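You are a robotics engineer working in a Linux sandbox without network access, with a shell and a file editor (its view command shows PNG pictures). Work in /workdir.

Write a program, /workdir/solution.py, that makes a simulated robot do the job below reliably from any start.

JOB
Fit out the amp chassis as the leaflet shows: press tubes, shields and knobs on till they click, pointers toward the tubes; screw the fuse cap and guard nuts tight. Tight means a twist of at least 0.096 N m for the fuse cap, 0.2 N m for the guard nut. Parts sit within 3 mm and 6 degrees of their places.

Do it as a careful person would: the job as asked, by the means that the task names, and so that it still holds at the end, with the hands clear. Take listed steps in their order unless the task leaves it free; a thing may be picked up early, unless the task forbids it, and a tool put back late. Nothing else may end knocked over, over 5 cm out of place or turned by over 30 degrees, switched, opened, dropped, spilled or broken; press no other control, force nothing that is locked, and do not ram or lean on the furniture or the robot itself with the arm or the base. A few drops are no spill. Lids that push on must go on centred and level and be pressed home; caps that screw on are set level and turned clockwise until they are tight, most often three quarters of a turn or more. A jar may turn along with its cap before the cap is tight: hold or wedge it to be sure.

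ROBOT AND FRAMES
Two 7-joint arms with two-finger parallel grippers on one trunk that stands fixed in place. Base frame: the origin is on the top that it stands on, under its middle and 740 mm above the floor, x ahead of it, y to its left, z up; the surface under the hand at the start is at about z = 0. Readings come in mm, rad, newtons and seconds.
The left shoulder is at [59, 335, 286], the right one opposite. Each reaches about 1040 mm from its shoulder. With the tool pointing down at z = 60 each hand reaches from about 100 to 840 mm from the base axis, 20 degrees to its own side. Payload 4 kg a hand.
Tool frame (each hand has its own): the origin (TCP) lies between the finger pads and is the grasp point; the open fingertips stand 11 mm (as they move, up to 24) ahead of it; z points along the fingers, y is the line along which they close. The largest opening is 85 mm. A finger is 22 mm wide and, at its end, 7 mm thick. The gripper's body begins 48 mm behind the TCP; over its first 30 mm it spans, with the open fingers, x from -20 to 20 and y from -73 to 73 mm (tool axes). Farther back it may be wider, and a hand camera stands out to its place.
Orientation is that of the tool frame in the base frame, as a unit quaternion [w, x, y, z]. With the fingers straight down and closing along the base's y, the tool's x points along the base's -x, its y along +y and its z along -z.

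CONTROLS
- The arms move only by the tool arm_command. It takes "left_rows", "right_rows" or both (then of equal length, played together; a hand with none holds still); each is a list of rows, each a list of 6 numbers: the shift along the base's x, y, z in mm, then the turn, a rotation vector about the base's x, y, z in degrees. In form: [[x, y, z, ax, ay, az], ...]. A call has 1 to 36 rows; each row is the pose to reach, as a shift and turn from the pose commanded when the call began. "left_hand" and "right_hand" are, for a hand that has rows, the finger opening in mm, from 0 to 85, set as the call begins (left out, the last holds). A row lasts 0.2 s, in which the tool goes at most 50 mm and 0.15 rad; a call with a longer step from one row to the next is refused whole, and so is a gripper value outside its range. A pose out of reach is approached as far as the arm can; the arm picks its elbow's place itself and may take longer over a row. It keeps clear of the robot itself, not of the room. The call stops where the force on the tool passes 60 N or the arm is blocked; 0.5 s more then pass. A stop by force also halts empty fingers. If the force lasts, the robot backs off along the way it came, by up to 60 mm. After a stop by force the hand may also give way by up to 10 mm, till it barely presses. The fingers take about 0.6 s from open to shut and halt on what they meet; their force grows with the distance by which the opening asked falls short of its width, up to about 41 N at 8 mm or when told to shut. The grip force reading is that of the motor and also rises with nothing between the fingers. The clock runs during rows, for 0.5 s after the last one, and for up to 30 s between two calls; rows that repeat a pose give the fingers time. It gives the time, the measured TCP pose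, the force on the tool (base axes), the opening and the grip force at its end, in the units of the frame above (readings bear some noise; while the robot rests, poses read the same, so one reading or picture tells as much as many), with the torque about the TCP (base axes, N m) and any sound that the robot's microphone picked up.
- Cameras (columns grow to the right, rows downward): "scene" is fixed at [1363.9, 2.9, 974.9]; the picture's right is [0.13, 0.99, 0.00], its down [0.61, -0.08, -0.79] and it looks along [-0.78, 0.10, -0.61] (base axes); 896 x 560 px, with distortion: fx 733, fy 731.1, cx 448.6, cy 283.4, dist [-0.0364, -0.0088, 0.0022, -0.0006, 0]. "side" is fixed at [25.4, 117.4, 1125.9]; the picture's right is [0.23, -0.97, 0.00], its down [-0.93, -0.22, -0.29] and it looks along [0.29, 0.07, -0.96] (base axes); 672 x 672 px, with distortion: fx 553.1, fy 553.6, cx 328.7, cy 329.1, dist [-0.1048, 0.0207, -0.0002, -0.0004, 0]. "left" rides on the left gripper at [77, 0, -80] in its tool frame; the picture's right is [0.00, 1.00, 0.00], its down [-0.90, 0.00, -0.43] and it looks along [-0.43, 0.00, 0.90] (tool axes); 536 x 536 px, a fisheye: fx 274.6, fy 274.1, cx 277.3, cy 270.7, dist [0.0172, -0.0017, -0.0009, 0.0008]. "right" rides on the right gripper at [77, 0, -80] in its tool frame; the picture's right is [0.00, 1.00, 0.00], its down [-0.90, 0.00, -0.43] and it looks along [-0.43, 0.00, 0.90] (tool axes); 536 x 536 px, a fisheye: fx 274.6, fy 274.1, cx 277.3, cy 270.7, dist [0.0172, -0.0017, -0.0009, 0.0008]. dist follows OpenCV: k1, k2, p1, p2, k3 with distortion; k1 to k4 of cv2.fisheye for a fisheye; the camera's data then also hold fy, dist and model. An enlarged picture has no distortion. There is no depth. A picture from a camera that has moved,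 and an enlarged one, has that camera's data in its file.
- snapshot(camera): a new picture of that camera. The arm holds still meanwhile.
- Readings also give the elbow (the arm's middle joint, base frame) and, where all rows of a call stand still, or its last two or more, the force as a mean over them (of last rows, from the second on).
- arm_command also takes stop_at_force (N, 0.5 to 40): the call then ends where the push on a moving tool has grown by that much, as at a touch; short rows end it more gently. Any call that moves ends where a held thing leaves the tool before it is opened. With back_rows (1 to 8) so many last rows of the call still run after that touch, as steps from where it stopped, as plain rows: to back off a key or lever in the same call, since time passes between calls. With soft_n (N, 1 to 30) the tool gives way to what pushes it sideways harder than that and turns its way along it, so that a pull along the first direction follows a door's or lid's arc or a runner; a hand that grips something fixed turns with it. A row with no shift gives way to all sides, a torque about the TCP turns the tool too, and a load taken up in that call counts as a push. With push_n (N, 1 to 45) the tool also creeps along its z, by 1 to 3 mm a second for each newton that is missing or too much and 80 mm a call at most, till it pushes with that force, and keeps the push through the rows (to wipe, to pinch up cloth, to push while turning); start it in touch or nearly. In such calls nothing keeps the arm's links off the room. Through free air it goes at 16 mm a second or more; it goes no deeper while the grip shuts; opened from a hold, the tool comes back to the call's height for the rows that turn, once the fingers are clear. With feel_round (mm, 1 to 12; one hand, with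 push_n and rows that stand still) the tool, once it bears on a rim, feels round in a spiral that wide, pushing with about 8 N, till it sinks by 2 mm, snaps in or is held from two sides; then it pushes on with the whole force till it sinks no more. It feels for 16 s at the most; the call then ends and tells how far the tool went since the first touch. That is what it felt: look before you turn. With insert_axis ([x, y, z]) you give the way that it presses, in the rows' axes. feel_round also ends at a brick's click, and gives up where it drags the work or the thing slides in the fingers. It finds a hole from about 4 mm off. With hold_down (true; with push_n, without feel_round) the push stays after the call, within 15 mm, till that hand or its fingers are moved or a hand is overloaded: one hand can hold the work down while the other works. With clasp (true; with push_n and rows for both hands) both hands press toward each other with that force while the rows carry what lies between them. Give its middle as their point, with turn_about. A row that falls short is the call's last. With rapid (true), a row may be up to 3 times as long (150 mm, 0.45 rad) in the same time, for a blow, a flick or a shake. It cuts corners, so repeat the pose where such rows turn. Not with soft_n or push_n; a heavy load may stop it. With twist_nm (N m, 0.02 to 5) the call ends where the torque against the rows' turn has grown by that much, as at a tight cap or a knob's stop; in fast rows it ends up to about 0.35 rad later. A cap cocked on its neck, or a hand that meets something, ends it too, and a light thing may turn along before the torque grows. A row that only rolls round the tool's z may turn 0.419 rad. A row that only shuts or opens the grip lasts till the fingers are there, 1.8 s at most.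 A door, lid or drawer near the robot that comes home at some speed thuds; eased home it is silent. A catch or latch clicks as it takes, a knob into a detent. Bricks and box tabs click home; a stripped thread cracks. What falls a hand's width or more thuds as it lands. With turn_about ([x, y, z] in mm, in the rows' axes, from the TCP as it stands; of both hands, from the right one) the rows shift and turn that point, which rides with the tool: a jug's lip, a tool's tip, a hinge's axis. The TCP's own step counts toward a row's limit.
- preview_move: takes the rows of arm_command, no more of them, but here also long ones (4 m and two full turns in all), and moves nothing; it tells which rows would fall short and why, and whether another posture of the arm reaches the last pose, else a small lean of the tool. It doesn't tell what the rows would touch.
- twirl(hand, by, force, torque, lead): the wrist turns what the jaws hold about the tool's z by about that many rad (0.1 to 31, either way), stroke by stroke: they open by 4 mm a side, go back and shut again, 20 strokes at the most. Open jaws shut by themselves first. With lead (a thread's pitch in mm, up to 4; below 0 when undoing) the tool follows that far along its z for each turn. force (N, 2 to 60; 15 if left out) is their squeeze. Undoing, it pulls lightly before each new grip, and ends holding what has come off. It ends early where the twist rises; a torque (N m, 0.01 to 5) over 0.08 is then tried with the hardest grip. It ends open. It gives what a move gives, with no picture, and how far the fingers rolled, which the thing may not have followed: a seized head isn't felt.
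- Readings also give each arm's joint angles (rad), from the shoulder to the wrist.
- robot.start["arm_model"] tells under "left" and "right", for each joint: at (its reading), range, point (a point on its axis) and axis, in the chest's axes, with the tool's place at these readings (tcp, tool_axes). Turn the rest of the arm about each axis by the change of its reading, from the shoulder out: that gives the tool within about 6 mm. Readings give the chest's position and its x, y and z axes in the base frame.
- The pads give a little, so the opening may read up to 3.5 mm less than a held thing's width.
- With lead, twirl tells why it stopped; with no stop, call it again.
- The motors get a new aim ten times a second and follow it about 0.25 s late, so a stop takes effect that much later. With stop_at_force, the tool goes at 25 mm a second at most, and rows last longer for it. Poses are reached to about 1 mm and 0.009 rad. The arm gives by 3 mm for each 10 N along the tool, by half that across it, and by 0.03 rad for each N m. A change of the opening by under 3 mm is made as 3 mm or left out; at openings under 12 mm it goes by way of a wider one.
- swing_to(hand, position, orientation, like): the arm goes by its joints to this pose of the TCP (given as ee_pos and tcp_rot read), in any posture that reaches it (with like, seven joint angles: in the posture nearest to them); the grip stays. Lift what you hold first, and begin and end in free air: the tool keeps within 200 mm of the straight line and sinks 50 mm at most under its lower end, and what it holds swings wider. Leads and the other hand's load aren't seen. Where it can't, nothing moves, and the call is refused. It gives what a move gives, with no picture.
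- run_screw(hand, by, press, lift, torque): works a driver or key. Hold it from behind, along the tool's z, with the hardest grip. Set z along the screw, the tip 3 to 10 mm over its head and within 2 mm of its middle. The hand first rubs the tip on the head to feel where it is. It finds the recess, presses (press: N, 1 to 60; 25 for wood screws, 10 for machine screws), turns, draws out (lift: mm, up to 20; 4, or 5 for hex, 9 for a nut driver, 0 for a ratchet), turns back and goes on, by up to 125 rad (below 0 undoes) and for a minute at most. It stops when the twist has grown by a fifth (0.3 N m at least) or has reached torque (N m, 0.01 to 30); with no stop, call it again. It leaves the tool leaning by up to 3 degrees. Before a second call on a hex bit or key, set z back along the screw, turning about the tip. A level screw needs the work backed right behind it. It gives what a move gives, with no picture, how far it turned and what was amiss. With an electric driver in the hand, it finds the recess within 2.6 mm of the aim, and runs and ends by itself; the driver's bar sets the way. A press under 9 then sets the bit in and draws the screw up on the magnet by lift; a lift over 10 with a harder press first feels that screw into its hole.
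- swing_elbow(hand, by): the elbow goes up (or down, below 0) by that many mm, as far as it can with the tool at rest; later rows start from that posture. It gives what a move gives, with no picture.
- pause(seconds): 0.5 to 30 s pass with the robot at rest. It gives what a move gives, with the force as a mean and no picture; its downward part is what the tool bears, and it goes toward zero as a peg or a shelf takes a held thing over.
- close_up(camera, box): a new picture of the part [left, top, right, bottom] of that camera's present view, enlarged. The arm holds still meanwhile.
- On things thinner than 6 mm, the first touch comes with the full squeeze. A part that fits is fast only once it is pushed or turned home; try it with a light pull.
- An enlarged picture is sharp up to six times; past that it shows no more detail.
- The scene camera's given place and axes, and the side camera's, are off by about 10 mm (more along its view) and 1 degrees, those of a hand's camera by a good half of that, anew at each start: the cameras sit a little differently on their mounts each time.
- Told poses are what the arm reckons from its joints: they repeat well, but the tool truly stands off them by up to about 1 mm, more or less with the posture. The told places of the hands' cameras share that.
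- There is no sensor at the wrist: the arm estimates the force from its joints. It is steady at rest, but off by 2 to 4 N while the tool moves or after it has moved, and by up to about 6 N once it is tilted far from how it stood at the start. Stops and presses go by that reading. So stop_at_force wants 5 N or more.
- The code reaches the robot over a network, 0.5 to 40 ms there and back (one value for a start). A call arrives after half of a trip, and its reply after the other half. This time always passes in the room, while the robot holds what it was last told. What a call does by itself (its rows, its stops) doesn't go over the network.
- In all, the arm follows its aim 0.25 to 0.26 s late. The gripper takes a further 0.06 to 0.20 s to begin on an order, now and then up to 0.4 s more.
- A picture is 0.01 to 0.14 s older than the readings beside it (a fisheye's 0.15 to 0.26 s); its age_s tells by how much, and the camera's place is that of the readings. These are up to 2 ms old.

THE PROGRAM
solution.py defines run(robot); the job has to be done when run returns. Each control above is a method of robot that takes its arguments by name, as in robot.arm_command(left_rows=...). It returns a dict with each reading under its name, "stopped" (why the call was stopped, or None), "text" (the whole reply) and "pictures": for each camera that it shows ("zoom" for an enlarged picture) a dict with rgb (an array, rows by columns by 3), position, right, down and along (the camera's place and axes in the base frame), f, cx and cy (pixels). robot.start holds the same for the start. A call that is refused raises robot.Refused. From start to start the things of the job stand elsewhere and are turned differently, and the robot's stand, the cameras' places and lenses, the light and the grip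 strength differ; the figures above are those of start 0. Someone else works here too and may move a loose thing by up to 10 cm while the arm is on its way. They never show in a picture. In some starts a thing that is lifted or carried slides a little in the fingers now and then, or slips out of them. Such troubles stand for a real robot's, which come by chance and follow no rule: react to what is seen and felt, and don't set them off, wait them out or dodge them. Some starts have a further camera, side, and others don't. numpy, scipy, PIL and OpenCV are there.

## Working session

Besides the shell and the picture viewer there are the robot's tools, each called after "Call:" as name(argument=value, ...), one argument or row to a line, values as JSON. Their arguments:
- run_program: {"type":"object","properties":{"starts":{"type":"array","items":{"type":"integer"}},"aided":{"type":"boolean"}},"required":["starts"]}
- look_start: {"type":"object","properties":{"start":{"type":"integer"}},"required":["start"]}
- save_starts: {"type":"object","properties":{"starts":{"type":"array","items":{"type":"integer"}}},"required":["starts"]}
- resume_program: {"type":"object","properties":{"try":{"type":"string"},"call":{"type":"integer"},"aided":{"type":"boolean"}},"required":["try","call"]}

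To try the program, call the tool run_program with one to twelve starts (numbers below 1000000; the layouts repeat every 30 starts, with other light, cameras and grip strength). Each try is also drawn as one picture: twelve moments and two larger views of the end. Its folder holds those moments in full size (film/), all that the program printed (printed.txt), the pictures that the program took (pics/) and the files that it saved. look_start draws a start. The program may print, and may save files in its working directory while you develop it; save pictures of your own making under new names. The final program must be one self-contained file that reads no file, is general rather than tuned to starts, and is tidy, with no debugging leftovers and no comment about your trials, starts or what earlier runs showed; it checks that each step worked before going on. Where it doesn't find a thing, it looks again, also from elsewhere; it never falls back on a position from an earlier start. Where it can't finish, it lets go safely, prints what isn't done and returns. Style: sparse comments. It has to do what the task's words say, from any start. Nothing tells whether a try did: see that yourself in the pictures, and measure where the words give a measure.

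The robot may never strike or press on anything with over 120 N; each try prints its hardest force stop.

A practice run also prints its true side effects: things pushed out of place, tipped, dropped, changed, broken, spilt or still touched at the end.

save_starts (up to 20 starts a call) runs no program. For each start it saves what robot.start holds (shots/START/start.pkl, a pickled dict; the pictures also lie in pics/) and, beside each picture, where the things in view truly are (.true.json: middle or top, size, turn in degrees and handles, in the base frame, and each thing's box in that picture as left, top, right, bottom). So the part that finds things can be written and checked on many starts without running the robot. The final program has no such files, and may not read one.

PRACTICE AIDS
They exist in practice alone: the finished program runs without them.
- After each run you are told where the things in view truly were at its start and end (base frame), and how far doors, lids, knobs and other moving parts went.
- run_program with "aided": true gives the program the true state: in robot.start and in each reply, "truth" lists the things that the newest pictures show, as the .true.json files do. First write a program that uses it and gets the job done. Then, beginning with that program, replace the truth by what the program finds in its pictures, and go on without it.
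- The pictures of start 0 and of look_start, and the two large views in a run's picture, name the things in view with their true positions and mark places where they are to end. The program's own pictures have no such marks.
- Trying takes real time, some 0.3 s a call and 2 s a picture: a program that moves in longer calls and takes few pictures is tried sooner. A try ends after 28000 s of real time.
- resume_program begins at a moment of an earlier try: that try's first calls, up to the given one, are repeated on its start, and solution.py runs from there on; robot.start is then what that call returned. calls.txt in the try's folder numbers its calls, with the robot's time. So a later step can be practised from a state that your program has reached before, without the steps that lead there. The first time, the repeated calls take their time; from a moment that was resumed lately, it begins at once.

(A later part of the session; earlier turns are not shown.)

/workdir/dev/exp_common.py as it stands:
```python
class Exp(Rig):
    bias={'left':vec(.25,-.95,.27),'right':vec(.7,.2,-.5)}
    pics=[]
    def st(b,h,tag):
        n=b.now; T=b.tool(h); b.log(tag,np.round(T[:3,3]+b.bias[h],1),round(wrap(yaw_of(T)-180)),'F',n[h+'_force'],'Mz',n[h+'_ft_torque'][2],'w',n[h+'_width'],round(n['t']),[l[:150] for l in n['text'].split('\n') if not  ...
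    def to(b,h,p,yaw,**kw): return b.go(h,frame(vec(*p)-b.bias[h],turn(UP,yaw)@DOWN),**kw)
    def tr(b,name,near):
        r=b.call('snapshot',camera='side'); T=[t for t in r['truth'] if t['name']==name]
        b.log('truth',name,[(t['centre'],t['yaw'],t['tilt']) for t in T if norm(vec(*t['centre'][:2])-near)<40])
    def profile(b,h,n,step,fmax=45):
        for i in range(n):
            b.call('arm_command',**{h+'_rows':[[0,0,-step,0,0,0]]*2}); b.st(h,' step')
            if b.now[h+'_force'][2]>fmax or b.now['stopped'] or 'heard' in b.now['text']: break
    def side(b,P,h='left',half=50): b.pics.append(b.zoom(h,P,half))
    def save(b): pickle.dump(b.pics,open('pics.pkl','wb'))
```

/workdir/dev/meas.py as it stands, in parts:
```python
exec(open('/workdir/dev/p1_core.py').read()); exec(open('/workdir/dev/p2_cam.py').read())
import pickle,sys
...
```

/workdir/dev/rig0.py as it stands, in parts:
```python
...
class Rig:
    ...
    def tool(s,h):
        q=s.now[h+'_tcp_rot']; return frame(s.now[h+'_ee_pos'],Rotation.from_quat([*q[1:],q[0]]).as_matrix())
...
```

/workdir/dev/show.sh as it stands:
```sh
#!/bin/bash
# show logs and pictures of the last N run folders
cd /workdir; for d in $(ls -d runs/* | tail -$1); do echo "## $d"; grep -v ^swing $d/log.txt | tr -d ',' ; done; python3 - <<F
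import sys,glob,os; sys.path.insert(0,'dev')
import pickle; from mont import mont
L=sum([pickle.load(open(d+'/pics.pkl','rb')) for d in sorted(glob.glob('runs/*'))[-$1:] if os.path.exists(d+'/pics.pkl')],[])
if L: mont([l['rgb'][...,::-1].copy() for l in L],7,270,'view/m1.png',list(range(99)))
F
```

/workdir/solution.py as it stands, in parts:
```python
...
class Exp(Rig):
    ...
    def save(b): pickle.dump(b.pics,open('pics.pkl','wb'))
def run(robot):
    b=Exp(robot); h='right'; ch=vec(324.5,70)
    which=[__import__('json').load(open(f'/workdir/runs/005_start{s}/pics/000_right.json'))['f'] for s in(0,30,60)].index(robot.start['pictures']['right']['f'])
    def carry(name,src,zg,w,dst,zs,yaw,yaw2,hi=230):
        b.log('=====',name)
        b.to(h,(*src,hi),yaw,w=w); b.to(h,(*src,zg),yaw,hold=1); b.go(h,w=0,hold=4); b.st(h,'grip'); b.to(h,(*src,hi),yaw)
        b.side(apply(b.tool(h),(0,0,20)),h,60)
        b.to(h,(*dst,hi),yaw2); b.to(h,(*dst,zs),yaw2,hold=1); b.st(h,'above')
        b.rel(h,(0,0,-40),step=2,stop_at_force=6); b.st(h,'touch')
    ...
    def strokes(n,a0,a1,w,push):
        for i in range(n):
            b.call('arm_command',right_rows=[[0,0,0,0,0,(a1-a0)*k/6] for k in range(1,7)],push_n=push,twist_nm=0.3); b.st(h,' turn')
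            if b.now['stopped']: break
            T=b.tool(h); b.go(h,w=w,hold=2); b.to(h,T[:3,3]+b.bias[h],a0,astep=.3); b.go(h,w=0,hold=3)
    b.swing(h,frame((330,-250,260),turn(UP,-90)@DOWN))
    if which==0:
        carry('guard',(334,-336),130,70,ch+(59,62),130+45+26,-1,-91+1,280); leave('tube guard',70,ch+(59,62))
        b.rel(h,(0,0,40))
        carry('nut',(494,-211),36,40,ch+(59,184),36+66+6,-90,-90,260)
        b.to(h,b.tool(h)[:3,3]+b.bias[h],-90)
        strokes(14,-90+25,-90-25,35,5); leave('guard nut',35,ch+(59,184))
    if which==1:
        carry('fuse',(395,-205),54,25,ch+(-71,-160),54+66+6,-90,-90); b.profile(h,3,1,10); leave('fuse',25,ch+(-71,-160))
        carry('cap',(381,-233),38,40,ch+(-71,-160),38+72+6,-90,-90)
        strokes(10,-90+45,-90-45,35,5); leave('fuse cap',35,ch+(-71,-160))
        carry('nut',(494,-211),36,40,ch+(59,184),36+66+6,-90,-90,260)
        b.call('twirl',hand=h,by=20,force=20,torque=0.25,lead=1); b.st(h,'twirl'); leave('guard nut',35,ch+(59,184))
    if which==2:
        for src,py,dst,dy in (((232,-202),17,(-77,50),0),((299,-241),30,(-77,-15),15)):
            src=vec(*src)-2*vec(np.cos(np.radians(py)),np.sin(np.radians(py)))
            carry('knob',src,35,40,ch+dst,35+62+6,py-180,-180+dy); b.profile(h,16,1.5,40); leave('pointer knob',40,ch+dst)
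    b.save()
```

Call:
run_program(
  starts=[0,30,60],
  aided=true,
)

```text
start 0: the program ran to its end; ended at 46 s after 28 calls; force stops 0; side effects: none; picture: runs/008_start0/film.png
truly, at the start (base frame, mm): amp chassis middle [325.0, 70.0, 66.0], turned -90.0 degrees; tube guard middle [334.0, -336.0, 66.0], turned 179.0 degrees; fuse middle [395.0, -205.0, 24.0], turned -90.0 degrees; rectifier tube middle [392.0, 415.0, 62.0], turned -90.0 degrees; power tube middle [353.0, 530.0, 16.0], turned 84.0 degrees; power tube middle [561.0, 459.0, 16.0], turned -36.0 degrees; guard nut middle [494.0, -211.0, 15.0], turned 113.0 degrees; guard nut middle [471.0, -281.0, 15.0], turned -170.0 degrees; preamp tube middle [470.0, 346.0, 10.0], turned -24.0 degrees; preamp tube middle [452.0, 450.0, 15.0], turned -72.0 degrees; preamp tube middle [353.0, 291.0, 10.0], turned -88.0 degrees; tube shield middle [110.0, 495.0, 16.0], turned 150.0 degrees; tube shield middle [255.0, 415.0, 39.0], turned -90.0 degrees; tube shield middle [167.0, 367.0, 16.0], turned 79.0 degrees; fuse cap middle [381.0, -233.0, 20.0], turned -90.0 degrees; pointer knob middle [232.0, -202.0, 19.0], turned -73.0 degrees
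truly, at the end (base frame, mm): amp chassis middle [325.0, 70.0, 66.0], turned -90.0 degrees; tube guard middle [382.0, 131.0, 112.0], turned 90.0 degrees; fuse middle [395.0, -205.0, 24.0], turned -90.0 degrees; rectifier tube middle [392.0, 415.0, 62.0], turned -90.0 degrees; power tube middle [353.0, 530.0, 16.0], turned 84.0 degrees; power tube middle [561.0, 459.0, 16.0], turned -36.0 degrees; guard nut middle [383.0, 254.0, 69.0], turned 71.0 degrees; guard nut middle [471.0, -281.0, 15.0], turned -170.0 degrees; preamp tube middle [470.0, 346.0, 10.0], turned -24.0 degrees; preamp tube middle [452.0, 450.0, 15.0], turned -72.0 degrees; preamp tube middle [353.0, 291.0, 10.0], turned -88.0 degrees; tube shield middle [110.0, 495.0, 16.0], turned 150.0 degrees; tube shield middle [255.0, 415.0, 39.0], turned -90.0 degrees; tube shield middle [167.0, 367.0, 16.0], turned 79.0 degrees; fuse cap middle [381.0, -233.0, 20.0], turned -90.0 degrees; pointer knob middle [232.0, -202.0, 19.0], turned -73.0 degrees

start 30: the program ran to its end; ended at 46 s after 28 calls; force stops 0; side effects: none; picture: runs/008_start30/film.png
truly, at the start (base frame, mm): amp chassis middle [325.0, 70.0, 66.0], turned -90.0 degrees; tube guard middle [334.0, -336.0, 66.0], turned 179.0 degrees; fuse middle [395.0, -205.0, 24.0], turned -90.0 degrees; rectifier tube middle [392.0, 415.0, 62.0], turned -90.0 degrees; power tube middle [353.0, 530.0, 16.0], turned 84.0 degrees; power tube middle [561.0, 459.0, 16.0], turned -36.0 degrees; guard nut middle [494.0, -211.0, 15.0], turned 113.0 degrees; guard nut middle [471.0, -281.0, 15.0], turned -170.0 degrees; preamp tube middle [470.0, 346.0, 10.0], turned -24.0 degrees; preamp tube middle [452.0, 450.0,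 15.0], turned -72.0 degrees; preamp tube middle [353.0, 291.0, 10.0], turned -88.0 degrees; tube shield middle [110.0, 495.0, 16.0], turned 150.0 degrees; tube shield middle [255.0, 415.0, 39.0], turned -90.0 degrees; tube shield middle [167.0, 367.0, 16.0], turned 79.0 degrees; fuse cap middle [381.0, -233.0, 20.0], turned -90.0 degrees; pointer knob middle [232.0, -202.0, 19.0], turned -73.0 degrees
truly, at the end (base frame, mm): amp chassis middle [325.0, 70.0, 66.0], turned -90.0 degrees; tube guard middle [382.0, 131.0, 112.0], turned 90.0 degrees; fuse middle [395.0, -205.0, 24.0], turned -90.0 degrees; rectifier tube middle [392.0, 415.0, 62.0], turned -90.0 degrees; power tube middle [353.0, 530.0, 16.0], turned 84.0 degrees; power tube middle [561.0, 459.0, 16.0], turned -36.0 degrees; guard nut middle [383.0, 254.0, 69.0], turned 71.0 degrees; guard nut middle [471.0, -281.0, 15.0], turned -170.0 degrees; preamp tube middle [470.0, 346.0, 10.0], turned -24.0 degrees; preamp tube middle [452.0, 450.0, 15.0], turned -72.0 degrees; preamp tube middle [353.0, 291.0, 10.0], turned -88.0 degrees; tube shield middle [110.0, 495.0, 16.0], turned 150.0 degrees; tube shield middle [255.0, 415.0, 39.0], turned -90.0 degrees; tube shield middle [167.0, 367.0, 16.0], turned 79.0 degrees; fuse cap middle [381.0, -233.0, 20.0], turned -90.0 degrees; pointer knob middle [232.0, -202.0, 19.0], turned -73.0 degrees

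start 60: the program ran to its end; ended at 48 s after 28 calls; force stops 0; side effects: none; picture: runs/008_start60/film.png
truly, at the start (base frame, mm): amp chassis middle [325.0, 70.0, 66.0], turned -90.0 degrees; tube guard middle [334.0, -336.0, 66.0], turned 179.0 degrees; rectifier tube middle [392.0, 415.0, 62.0], turned -90.0 degrees; power tube middle [353.0, 530.0, 16.0], turned 84.0 degrees; power tube middle [561.0, 459.0, 16.0], turned -36.0 degrees; guard nut middle [494.0, -211.0, 15.0], turned 113.0 degrees; guard nut middle [471.0, -281.0, 15.0], turned -170.0 degrees; preamp tube middle [470.0, 346.0, 10.0], turned -24.0 degrees; preamp tube middle [452.0, 450.0, 15.0], turned -72.0 degrees; preamp tube middle [353.0, 291.0, 10.0], turned -88.0 degrees; tube shield middle [110.0, 495.0, 16.0], turned 150.0 degrees; tube shield middle [255.0, 415.0, 39.0], turned -90.0 degrees; tube shield middle [167.0, 367.0, 16.0], turned 79.0 degrees; fuse cap middle [381.0, -233.0, 20.0], turned -90.0 degrees; pointer knob middle [232.0, -202.0, 19.0], turned -73.0 degrees; pointer knob middle [299.0, -241.0, 19.0], turned -60.0 degrees
truly, at the end (base frame, mm): amp chassis middle [325.0, 70.0, 66.0], turned -90.0 degrees; tube guard middle [383.0, 131.0, 112.0], turned 90.0 degrees; rectifier tube middle [392.0, 415.0, 62.0], turned -90.0 degrees; power tube middle [353.0, 530.0, 16.0], turned 84.0 degrees; power tube middle [561.0, 459.0, 16.0], turned -36.0 degrees; guard nut middle [383.0, 254.0, 69.0], turned 70.0 degrees; guard nut middle [471.0, -281.0, 15.0], turned -170.0 degrees; preamp tube middle [470.0, 346.0, 10.0], turned -24.0 degrees; preamp tube middle [452.0, 450.0, 15.0], turned -72.0 degrees; preamp tube middle [353.0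, 291.0, 10.0], turned -88.0 degrees; tube shield middle [110.0, 495.0, 16.0], turned 150.0 degrees; tube shield middle [255.0, 415.0, 39.0], turned -90.0 degrees; tube shield middle [167.0, 367.0, 16.0], turned 79.0 degrees; fuse cap middle [381.0, -233.0, 20.0], turned -90.0 degrees; pointer knob middle [232.0, -202.0, 19.0], turned -73.0 degrees; pointer knob middle [299.0, -241.0, 19.0], turned -60.0 degrees
```

```bash
/workdir/dev/show.sh 3
```

```text
## runs/008_start0
===== guard
grip [ 333.7 -335.9  130.4] -1 F [0.7 0.5 0.4] Mz 0.18 w 46.4 12 
above [383.  132.2 201.8] -90 F [1.5 0.7 -1.9] Mz -0.07 w 46.4 19 
touch [382.9 132.2 176.8] -90 F [0.5 1.1 -2.1] Mz 0.09 w 46.4 22 ["stopped in row 16 (right hand): the force on the tool changed by as much as was asked; the commanded pose now lies on the row's line as far along as "]
truth tube guard [([382.0 131.0 112.0] 90.0 0)]
===== nut
grip [ 493.9 -210.8   36.1] -90 F [0.8 0.1 0.4] Mz 0.02 w 24.8 32 
above [383.9 254.  108.1] -90 F [0.3 0.2 -0.1] Mz -0.05 w 24.8 38 
touch [383.9 255.   91.2] -90 F [1.1 0.3 0.8] Mz 0.0 w 24.8 41 ["stopped in row 12 (right hand): the force on the tool changed by as much as was asked; the commanded pose now lies on the row's line as far along as "]
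 turn [385.2 255.4  91.2] -136 F [1.0 1.9 0.6] Mz 0.18 w 24.8 43 ['stopped in row 6 (right hand): the torque grew by the amount asked; the commanded pose is now the measured one']
truth guard nut [([383.0 254.0 69.0] 71.0 0)]
## runs/008_start30
===== guard
grip [ 333.6 -335.4  129.7] -1 F [0.6 -1.0 0.4] Mz 0.15 w 46.5 12 
above [383.9 131.8 201.8] -90 F [-1.4 -0.7 -2.5] Mz -0.02 w 46.5 19 
touch [384.5 132.2 175.8] -90 F [-2.1 1.7 0.2] Mz 0.08 w 46.5 22 ["stopped in row 15 (right hand): the force on the tool changed by as much as was asked; the commanded pose now lies on the row's line as far along as "]
truth tube guard [([384.0 131.0 112.0] 90.0 0)]
===== nut
grip [ 493.7 -211.2   35.7] -90 F [-2.0 -0.6 2.1] Mz 0.0 w 24.8 32 
above [383.2 253.9 108.5] -90 F [0.0 0.3 1.9] Mz -0.08 w 24.8 38 
touch [383.7 253.7  90.5] -90 F [-2.3 -1.1 3.9] Mz 0.15 w 24.8 41 ["stopped in row 11 (right hand): the force on the tool changed by as much as was asked; the commanded pose now lies on the row's line as far along as "]
 turn [384.  254.9  90.3] -134 F [-1.8 -0.9 2.0] Mz 0.12 w 24.8 44 ['stopped in row 6 (right hand): the torque grew by the amount asked; the commanded pose is now the measured one']
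truth guard nut [([383.0 254.0 69.0] 71.0 0)]
## runs/008_start60
===== guard
grip [ 333.8 -336.2  130.3] -1 F [0.7 0.0 1.4] Mz 0.03 w 46.5 12 
above [382.8 132.3 201.5] -90 F [-0.7 -1.9 -2.6] Mz 0.01 w 46.5 19 
touch [383.3 131.9 179.4] -90 F [0.0 1.1 -0.6] Mz -0.06 w 46.5 22 ["stopped in row 14 (right hand): the force on the tool changed by as much as was asked; the commanded pose now lies on the row's line as far along as "]
truth tube guard [([382.0 131.0 112.0] 90.0 0)]
===== nut
grip [ 494.2 -210.6   36.7] -90 F [0.0 2.2 0.0] Mz -0.09 w 24.8 33 
above [384.3 253.5 107.7] -90 F [-0.1 1.5 1.1] Mz -0.1 w 24.8 40 
touch [383.9 254.2  91.6] -90 F [-1.3 1.4 4.1] Mz 0.04 w 24.8 42 ["stopped in row 11 (right hand): the force on the tool changed by as much as was asked; the commanded pose now lies on the row's line as far along as "]
 turn [384.5 255.   91.8] -136 F [-0.3 3.3 1.4] Mz 0.06 w 24.8 45 ['stopped in row 6 (right hand): the torque grew by the amount asked; the commanded pose is now the measured one']
truth guard nut [([383.0 254.0 69.0] 70.0 0)]
```

View /workdir/view/m1.png

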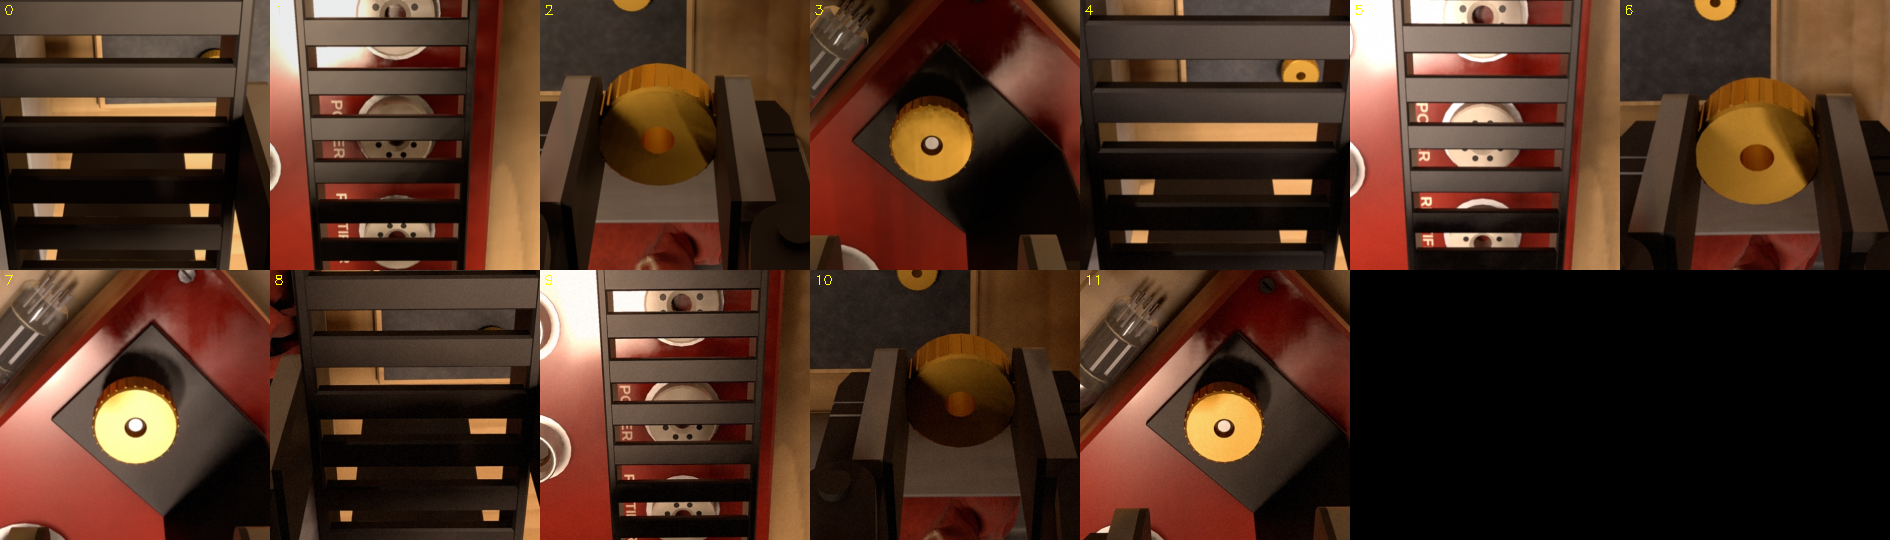

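```bash
cd /workdir; cat >> dev/exp_common.py <<'E'
def which_of(robot,starts,run='005'):
    a=robot.start['pictures']['scene']['rgb'].astype(float)
    return int(np.argmin([np.abs(cv2.imread(f'/workdir/runs/{run}_start{s}/pics/000_scene.png')[...,::-1]-a).mean() for s in starts]))
E
python3 - <<'E'
s=open('/workdir/solution.py').read()
i=s.index('def run(robot)'); body=s[i:]
import re
body=re.sub(r"    which=.*\n","    which=which_of(robot,(0,30,60))\n",body)
body=body.replace("36+66+6,-90,-90,260)\n        b.to(h,b.tool(h)[:3,3]+b.bias[h],-90)","36+66+6,-90,-65,260)").replace("strokes(14,","strokes(24,")
body=body.replace("38+72+6,-90,-90)","38+72+6,-90,-45)")
open('/workdir/solution.py','w').write(''.join(open('/workdir/dev/'+f).read() for f in('p1_core.py','p2_cam.py','rig0.py','exp_common.py'))+body)
E
```

```text
(no output)
```

Call:
run_program(
  starts=[0,30,60],
  aided=true,
)

```text
start 0: the program ran to its end; ended at 58 s after 35 calls; force stops 0; side effects: none; picture: runs/009_start0/film.png
truly, at the start (base frame, mm): amp chassis middle [325.0, 70.0, 66.0], turned -90.0 degrees; tube guard middle [334.0, -336.0, 66.0], turned 179.0 degrees; fuse middle [395.0, -205.0, 24.0], turned -90.0 degrees; rectifier tube middle [392.0, 415.0, 62.0], turned -90.0 degrees; power tube middle [353.0, 530.0, 16.0], turned 84.0 degrees; power tube middle [561.0, 459.0, 16.0], turned -36.0 degrees; guard nut middle [494.0, -211.0, 15.0], turned 113.0 degrees; guard nut middle [471.0, -281.0, 15.0], turned -170.0 degrees; preamp tube middle [470.0, 346.0, 10.0], turned -24.0 degrees; preamp tube middle [452.0, 450.0, 15.0], turned -72.0 degrees; preamp tube middle [353.0, 291.0, 10.0], turned -88.0 degrees; tube shield middle [110.0,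 495.0, 16.0], turned 150.0 degrees; tube shield middle [255.0, 415.0, 39.0], turned -90.0 degrees; tube shield middle [167.0, 367.0, 16.0], turned 79.0 degrees; fuse cap middle [381.0, -233.0, 20.0], turned -90.0 degrees; pointer knob middle [232.0, -202.0, 19.0], turned -73.0 degrees
truly, at the end (base frame, mm): amp chassis middle [325.0, 70.0, 66.0], turned -90.0 degrees; tube guard middle [382.0, 131.0, 112.0], turned 90.0 degrees; fuse middle [395.0, -205.0, 24.0], turned -90.0 degrees; rectifier tube middle [392.0, 415.0, 62.0], turned -90.0 degrees; power tube middle [353.0, 530.0, 16.0], turned 84.0 degrees; power tube middle [561.0, 459.0, 16.0], turned -36.0 degrees; guard nut middle [383.0, 254.0, 69.0], turned 19.0 degrees; guard nut middle [471.0, -281.0, 15.0], turned -170.0 degrees; preamp tube middle [470.0, 346.0, 10.0], turned -24.0 degrees; preamp tube middle [452.0, 450.0, 15.0], turned -72.0 degrees; preamp tube middle [353.0, 291.0, 10.0], turned -88.0 degrees; tube shield middle [110.0, 495.0, 16.0], turned 150.0 degrees; tube shield middle [255.0, 415.0, 39.0], turned -90.0 degrees; tube shield middle [167.0, 367.0, 16.0], turned 79.0 degrees; fuse cap middle [381.0, -233.0, 20.0], turned -90.0 degrees; pointer knob middle [232.0, -202.0, 19.0], turned -73.0 degrees

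start 30: the program ran to its end; ended at 201 s after 81 calls; force stops 0; side effects: none; picture: runs/009_start30/film.png
truly, at the start (base frame, mm): amp chassis middle [325.0, 70.0, 66.0], turned -90.0 degrees; tube guard middle [334.0, -336.0, 66.0], turned 179.0 degrees; fuse middle [395.0, -205.0, 24.0], turned -90.0 degrees; rectifier tube middle [392.0, 415.0, 62.0], turned -90.0 degrees; power tube middle [353.0, 530.0, 16.0], turned 84.0 degrees; power tube middle [561.0, 459.0, 16.0], turned -36.0 degrees; guard nut middle [494.0, -211.0, 15.0], turned 113.0 degrees; guard nut middle [471.0, -281.0, 15.0], turned -170.0 degrees; preamp tube middle [470.0, 346.0, 10.0], turned -24.0 degrees; preamp tube middle [452.0, 450.0, 15.0], turned -72.0 degrees; preamp tube middle [353.0, 291.0, 10.0], turned -88.0 degrees; tube shield middle [110.0, 495.0, 16.0], turned 150.0 degrees; tube shield middle [255.0, 415.0, 39.0], turned -90.0 degrees; tube shield middle [167.0, 367.0, 16.0], turned 79.0 degrees; fuse cap middle [381.0, -233.0, 20.0], turned -90.0 degrees; pointer knob middle [232.0, -202.0, 19.0], turned -73.0 degrees
truly, at the end (base frame, mm): amp chassis middle [325.0, 70.0, 66.0], turned -90.0 degrees; tube guard middle [334.0, -336.0, 66.0], turned 179.0 degrees; rectifier tube middle [392.0, 415.0, 62.0], turned -90.0 degrees; power tube middle [353.0, 530.0, 16.0], turned 84.0 degrees; power tube middle [561.0, 459.0, 16.0], turned -36.0 degrees; guard nut middle [383.0, 254.0, 67.0], turned -77.0 degrees; guard nut middle [471.0, -281.0, 15.0], turned -169.0 degrees; preamp tube middle [470.0, 346.0, 10.0], turned -24.0 degrees; preamp tube middle [452.0, 450.0, 15.0], turned -72.0 degrees; preamp tube middle [353.0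, 291.0, 10.0], turned -88.0 degrees; tube shield middle [110.0, 495.0, 16.0], turned 150.0 degrees; tube shield middle [255.0, 415.0, 39.0], turned -90.0 degrees; tube shield middle [167.0, 367.0, 16.0], turned 79.0 degrees; fuse cap middle [253.0, -90.0, 80.0], turned 134.0 degrees; pointer knob middle [232.0, -203.0, 19.0], turned -73.0 degrees; pointer knob middle [299.0, -241.0, 19.0], turned -60.0 degrees

start 60: the program ran to its end; ended at 60 s after 48 calls; force stops 0; side effects: none; picture: runs/009_start60/film.png
truly, at the start (base frame, mm): amp chassis middle [325.0, 70.0, 66.0], turned -90.0 degrees; tube guard middle [334.0, -336.0, 66.0], turned 179.0 degrees; rectifier tube middle [392.0, 415.0, 62.0], turned -90.0 degrees; power tube middle [353.0, 530.0, 16.0], turned 84.0 degrees; power tube middle [561.0, 459.0, 16.0], turned -36.0 degrees; guard nut middle [494.0, -211.0, 15.0], turned 113.0 degrees; guard nut middle [471.0, -281.0, 15.0], turned -170.0 degrees; preamp tube middle [470.0, 346.0, 10.0], turned -24.0 degrees; preamp tube middle [452.0, 450.0, 15.0], turned -72.0 degrees; preamp tube middle [353.0, 291.0, 10.0], turned -88.0 degrees; tube shield middle [110.0, 495.0, 16.0], turned 150.0 degrees; tube shield middle [255.0, 415.0, 39.0], turned -90.0 degrees; tube shield middle [167.0, 367.0, 16.0], turned 79.0 degrees; fuse cap middle [381.0, -233.0, 20.0], turned -90.0 degrees; pointer knob middle [232.0, -202.0, 19.0], turned -73.0 degrees; pointer knob middle [299.0, -241.0, 19.0], turned -60.0 degrees
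truly, at the end (base frame, mm): amp chassis middle [325.0, 70.0, 66.0], turned -90.0 degrees; tube guard middle [334.0, -336.0, 66.0], turned 179.0 degrees; rectifier tube middle [392.0, 415.0, 62.0], turned -90.0 degrees; power tube middle [353.0, 530.0, 16.0], turned 84.0 degrees; power tube middle [561.0, 459.0, 16.0], turned -36.0 degrees; guard nut middle [494.0, -211.0, 15.0], turned 113.0 degrees; guard nut middle [471.0, -281.0, 15.0], turned -170.0 degrees; preamp tube middle [470.0, 346.0, 10.0], turned -24.0 degrees; preamp tube middle [452.0, 450.0, 15.0], turned -72.0 degrees; preamp tube middle [353.0, 291.0, 10.0], turned -88.0 degrees; tube shield middle [110.0, 495.0, 16.0], turned 150.0 degrees; tube shield middle [255.0, 415.0, 39.0], turned -90.0 degrees; tube shield middle [167.0, 367.0, 16.0], turned 79.0 degrees; fuse cap middle [381.0, -233.0, 20.0], turned -90.0 degrees; pointer knob middle [232.0, -202.0, 19.0], turned -73.0 degrees; pointer knob middle [249.0, 56.0, 69.0], turned -76.0 degrees
```

```bash
/workdir/dev/show.sh 3
```

```text
## runs/009_start0
===== guard
grip [ 335.  -336.9  130.2] -1 F [1.1 0.4 2.8] Mz 0.23 w 46.4 12 
above [383.5 131.5 201.9] -90 F [0.3 1.3 -3.0] Mz 0.02 w 46.4 19 
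touch [383.8 131.5 176.6] -90 F [0.5 0.5 -1.5] Mz 0.04 w 46.4 23 ["stopped in row 15 (right hand): the force on the tool changed by as much as was asked; the commanded pose now lies on the row's line as far along as "]
truth tube guard [([384.0 131.0 112.0] 90.0 0)]
===== nut
grip [ 493.8 -210.    35.7] -90 F [0.4 0.8 0.7] Mz -0.03 w 24.8 32 
above [382.7 253.6 109.1] -65 F [0.5 0.5 -0.6] Mz -0.07 w 24.8 38 
touch [383.6 254.6  90.3] -65 F [2.0 3.7 1.2] Mz 0.02 w 24.8 41 ["stopped in row 11 (right hand): the force on the tool changed by as much as was asked; the commanded pose now lies on the row's line as far along as "]
 turn [384.4 254.8  90.3] -115 F [1.9 4.2 2.7] Mz 0.0 w 24.8 42 
 turn [383.8 254.1  87.6] -115 F [2.0 1.4 4.2] Mz -0.01 w 24.8 50 
 turn [384.2 254.6  85.4] -84 F [0.6 0.8 1.2] Mz 0.0 w 24.5 55 ['stopped in row 4 (right hand): the torque grew by the amount asked; the commanded pose is now the measured one']
truth guard nut [([383.0 254.0 69.0] 19.0 0)]
## runs/009_start30
===== fuse
grip [ 395.2 -204.8   54. ] -90 F [-1.3 -0.2 2.5] Mz 0.08 w 6.0 8 
above [253.9 -89.7 125.9] -90 F [-1.1 -0.7 3.5] Mz 0.16 w 6.0 13 
touch [254.2 -89.7 100.1] -90 F [-1.5 -2.5 3.9] Mz 0.21 w 6.0 17 ["stopped in row 15 (right hand): the force on the tool changed by as much as was asked; the commanded pose now lies on the row's line as far along as "]
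 step [254.3 -89.6 100.1] -90 F [-1.7 -2.6 6.3] Mz 0.22 w 6.0 18 
 step [254.3 -89.6 100.1] -90 F [-2.2 -3.0 8.9] Mz 0.22 w 6.0 18 
 step [254.4 -89.6 100.1] -90 F [-2.4 -3.6 11.6] Mz 0.21 w 6.0 19 
truth fuse [([254.0 -90.0 70.0] -90.0 0)]
===== cap
grip [ 381.8 -233.4   37.9] -90 F [-1.5 0.6 1.8] Mz -0.01 w 24.4 29 
above [254.1 -90.4 114.6] -45 F [0.6 0.2 2.6] Mz -0.02 w 24.4 34 
touch [254.3 -90.5 102.3] -45 F [0.3 1.2 4.3] Mz 0.22 w 24.4 36 ["stopped in row 8 (right hand): the force on the tool changed by as much as was asked; the commanded pose now lies on the row's line as far along as t"]
 turn [253.3 -90.3 102.1] -135 F [-3.1 0.1 3.4] Mz 0.1 w 24.4 39 
 turn [253.7 -89.7 101.1] -135 F [-1.8 -0.2 3.9] Mz 0.06 w 24.4 47 
 turn [253.7 -89.8 100.7] -135 F [-1.7 -1.5 3.1] Mz -0.04 w 24.4 55 
 turn [253.8 -89.5 100.6] -135 F [-2.5 -1.9 6.0] Mz 0.0 w 24.4 63 
 turn [253.4 -90.  100. ] -135 F [-2.7 -3.0 4.6] Mz -0.03 w 24.4 71 
 turn [254.  -89.8  99.1] -135 F [-1.0 -2.2 5.9] Mz 0.0 w 24.4 81 
 turn [253.9 -89.6  98.5] -135 F [-1.1 -0.3 6.1] Mz -0.01 w 24.4 90 
 turn [253.6 -89.7  98.3] -135 F [-3.4 -2.3 7.2] Mz -0.05 w 24.4 97 
 turn [253.9 -89.6  95.9] -135 F [-2.7 -2.8 7.3] Mz 0.0 w 24.4 105 
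 turn [253.7 -89.8  94. ] -135 F [-0.9 1.1 6.0] Mz 0.0 w 24.4 113 
truth fuse cap [([253.0 -90.0 80.0] 134.0 0)]
===== nut
grip [ 493.4 -209.6   36.3] -90 F [-1.8 -1.9 1.9] Mz 0.07 w 24.8 126 
above [384.  253.3 106.9] -90 F [-0.2 0.8 2.0] Mz 0.06 w 24.8 133 
touch [383.5 255.1  91.2] -90 F [0.3 4.0 3.4] Mz 0.1 w 24.8 135 ["stopped in row 10 (right hand): the force on the tool changed by as much as was asked; the commanded pose now lies on the row's line as far along as "]
twirl [384.4 253.8  89.6] 80 F [0.0 -2.1 1.8] Mz -0.01 w 37.5 198 ['fingers rolled: 15.882' 'strokes: 6']
truth guard nut [([383.0 254.0 67.0] -77.0 0)]
## runs/009_start60
===== knob
grip [ 230.6 -202.1   82.4] -163 F [-1.7 0.9 -0.5] Mz -0.03 w 0.0 11 
above [247.6 118.8 103. ] -180 F [-2.1 1.8 -1.1] Mz -0.03 w 0.0 17 
touch [247.7 119.2  93.2] -180 F [-1.7 -0.6 1.2] Mz -0.06 w 0.0 19 ["stopped in row 7 (right hand): the force on the tool changed by as much as was asked; the commanded pose now lies on the row's line as far along as t"]
 step [247.8 119.2  93.2] -180 F [-1.8 -1.1 3.6] Mz -0.05 w 0.0 20 
 step [247.8 119.2  93.2] -180 F [-2.2 -2.3 7.5] Mz -0.05 w 0.0 21 
 step [247.7 119.2  93.2] -180 F [-2.4 -3.0 9.6] Mz -0.04 w 0.0 22 
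 step [247.7 119.2  93.2] -180 F [-2.7 -4.3 13.5] Mz -0.07 w 0.0 23 
 step [247.7 119.2  93.2] -180 F [-2.9 -5.0 15.6] Mz -0.05 w 0.0 24 
 step [247.7 119.2  93.2] -180 F [-3.2 -6.1 19.3] Mz -0.05 w 0.0 25 
 step [247.7 119.2  93.2] -180 F [-3.4 -6.7 21.5] Mz -0.06 w 0.0 26 
 step [247.7 119.2  93.2] -180 F [-3.8 -7.9 25.3] Mz -0.06 w 0.0 27 
 step [247.7 119.2  93.2] -180 F [-3.9 -8.5 27.3] Mz -0.04 w 0.0 28 
 step [247.7 119.2  93.2] -180 F [-4.2 -9.8 31.4] Mz -0.07 w 0.0 28 
 step [247.7 119.2  93.2] -180 F [-4.6 -10.5 33.2] Mz -0.08 w 0.0 29 
 step [247.6 119.2  93.2] -180 F [-4.8 -11.6 37.1] Mz -0.07 w 0.0 30 
 step [247.6 119.2  93.2] -180 F [-5.0 -12.4 39.1] Mz -0.05 w 0.0 31 
 step [247.6 119.2  93.2] -180 F [-5.3 -13.6 43.0] Mz -0.05 w 0.0 32 
truth pointer knob []
===== knob
grip [ 297.5 -241.9   35.5] -150 F [-0.2 1.1 2.1] Mz -0.07 w 22.8 42 
above [247.3  54.4 103.6] -165 F [-0.3 0.4 -0.1] Mz 0.03 w 22.8 47 
touch [248.   55.1  86.9] -165 F [0.4 1.1 0.7] Mz -0.1 w 22.8 49 ["stopped in row 10 (right hand): the force on the tool changed by as much as was asked; the commanded pose now lies on the row's line as far along as "]
 step [248.1  55.3  86.8] -165 F [0.6 1.1 2.5] Mz -0.12 w 22.8 50 
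 step [248.2  55.3  86.8] -165 F [0.0 1.0 6.6] Mz -0.12 w 22.8 51 
 step [248.3  55.4  86.7] -165 F [-0.2 0.4 8.9] Mz -0.12 w 22.8 52 
 step [248.3  55.4  86.7] -165 F [-0.7 -0.7 13.5] Mz -0.12 w 22.8 53 
 step [248.2  55.5  86.7] -165 F [-1.0 -1.5 15.8] Mz -0.12 w 22.8 54 
 step [248.2  55.5  86.6] -165 F [-1.4 -2.4 20.3] Mz -0.06 w 22.8 55 
 step [248.1  55.5  86.6] -165 F [-1.5 -3.3 22.8] Mz -0.05 w 22.8 56 
 step [248.1  55.5  86.4] -165 F [-1.9 -4.3 27.2] Mz -0.05 w 22.8 57 
 step [247.8  55.   85.2] -165 F [-2.5 -4.5 27.7] Mz 0.01 w 22.8 58 ['heard: snap']
truth pointer knob [([249.0 56.0 69.0] -76.0 0)]
```

View /workdir/view/m1.png

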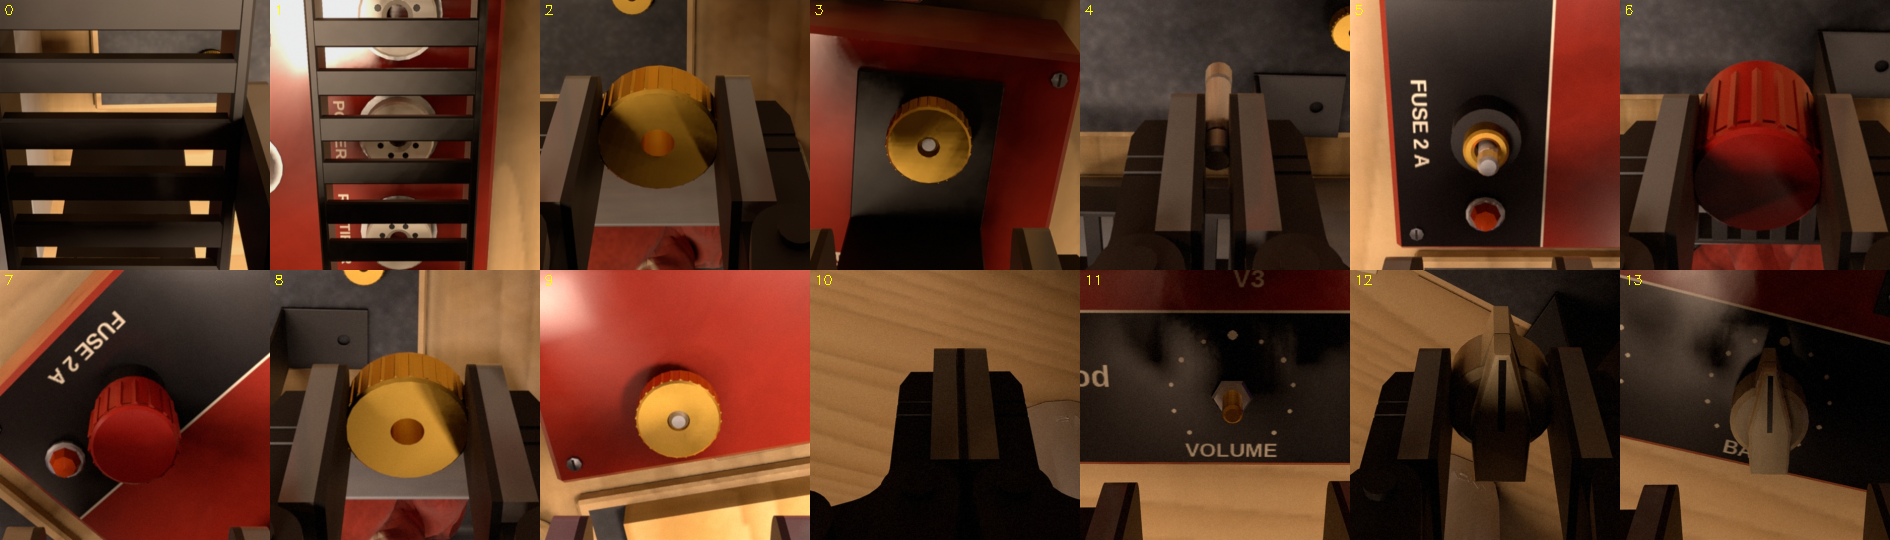

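```bash
cd /workdir; ls; ls dev runs
```

```text
dev
pics
runs
shots
solution.py
start0
view
dev:
ba.py
ba2.py
base0.py
exp_common.py
meas.py
mont.py
mount0.pkl
p1_core.py
p2_cam.py
poses0.pkl
rig0.py
show.sh
truth.py

runs:
003_start0
004_start0
005_start0
005_start30
005_start60
006_start0
007_start0
007_start25
008_start0
008_start30
008_start60
009_start0
009_start30
009_start60
```

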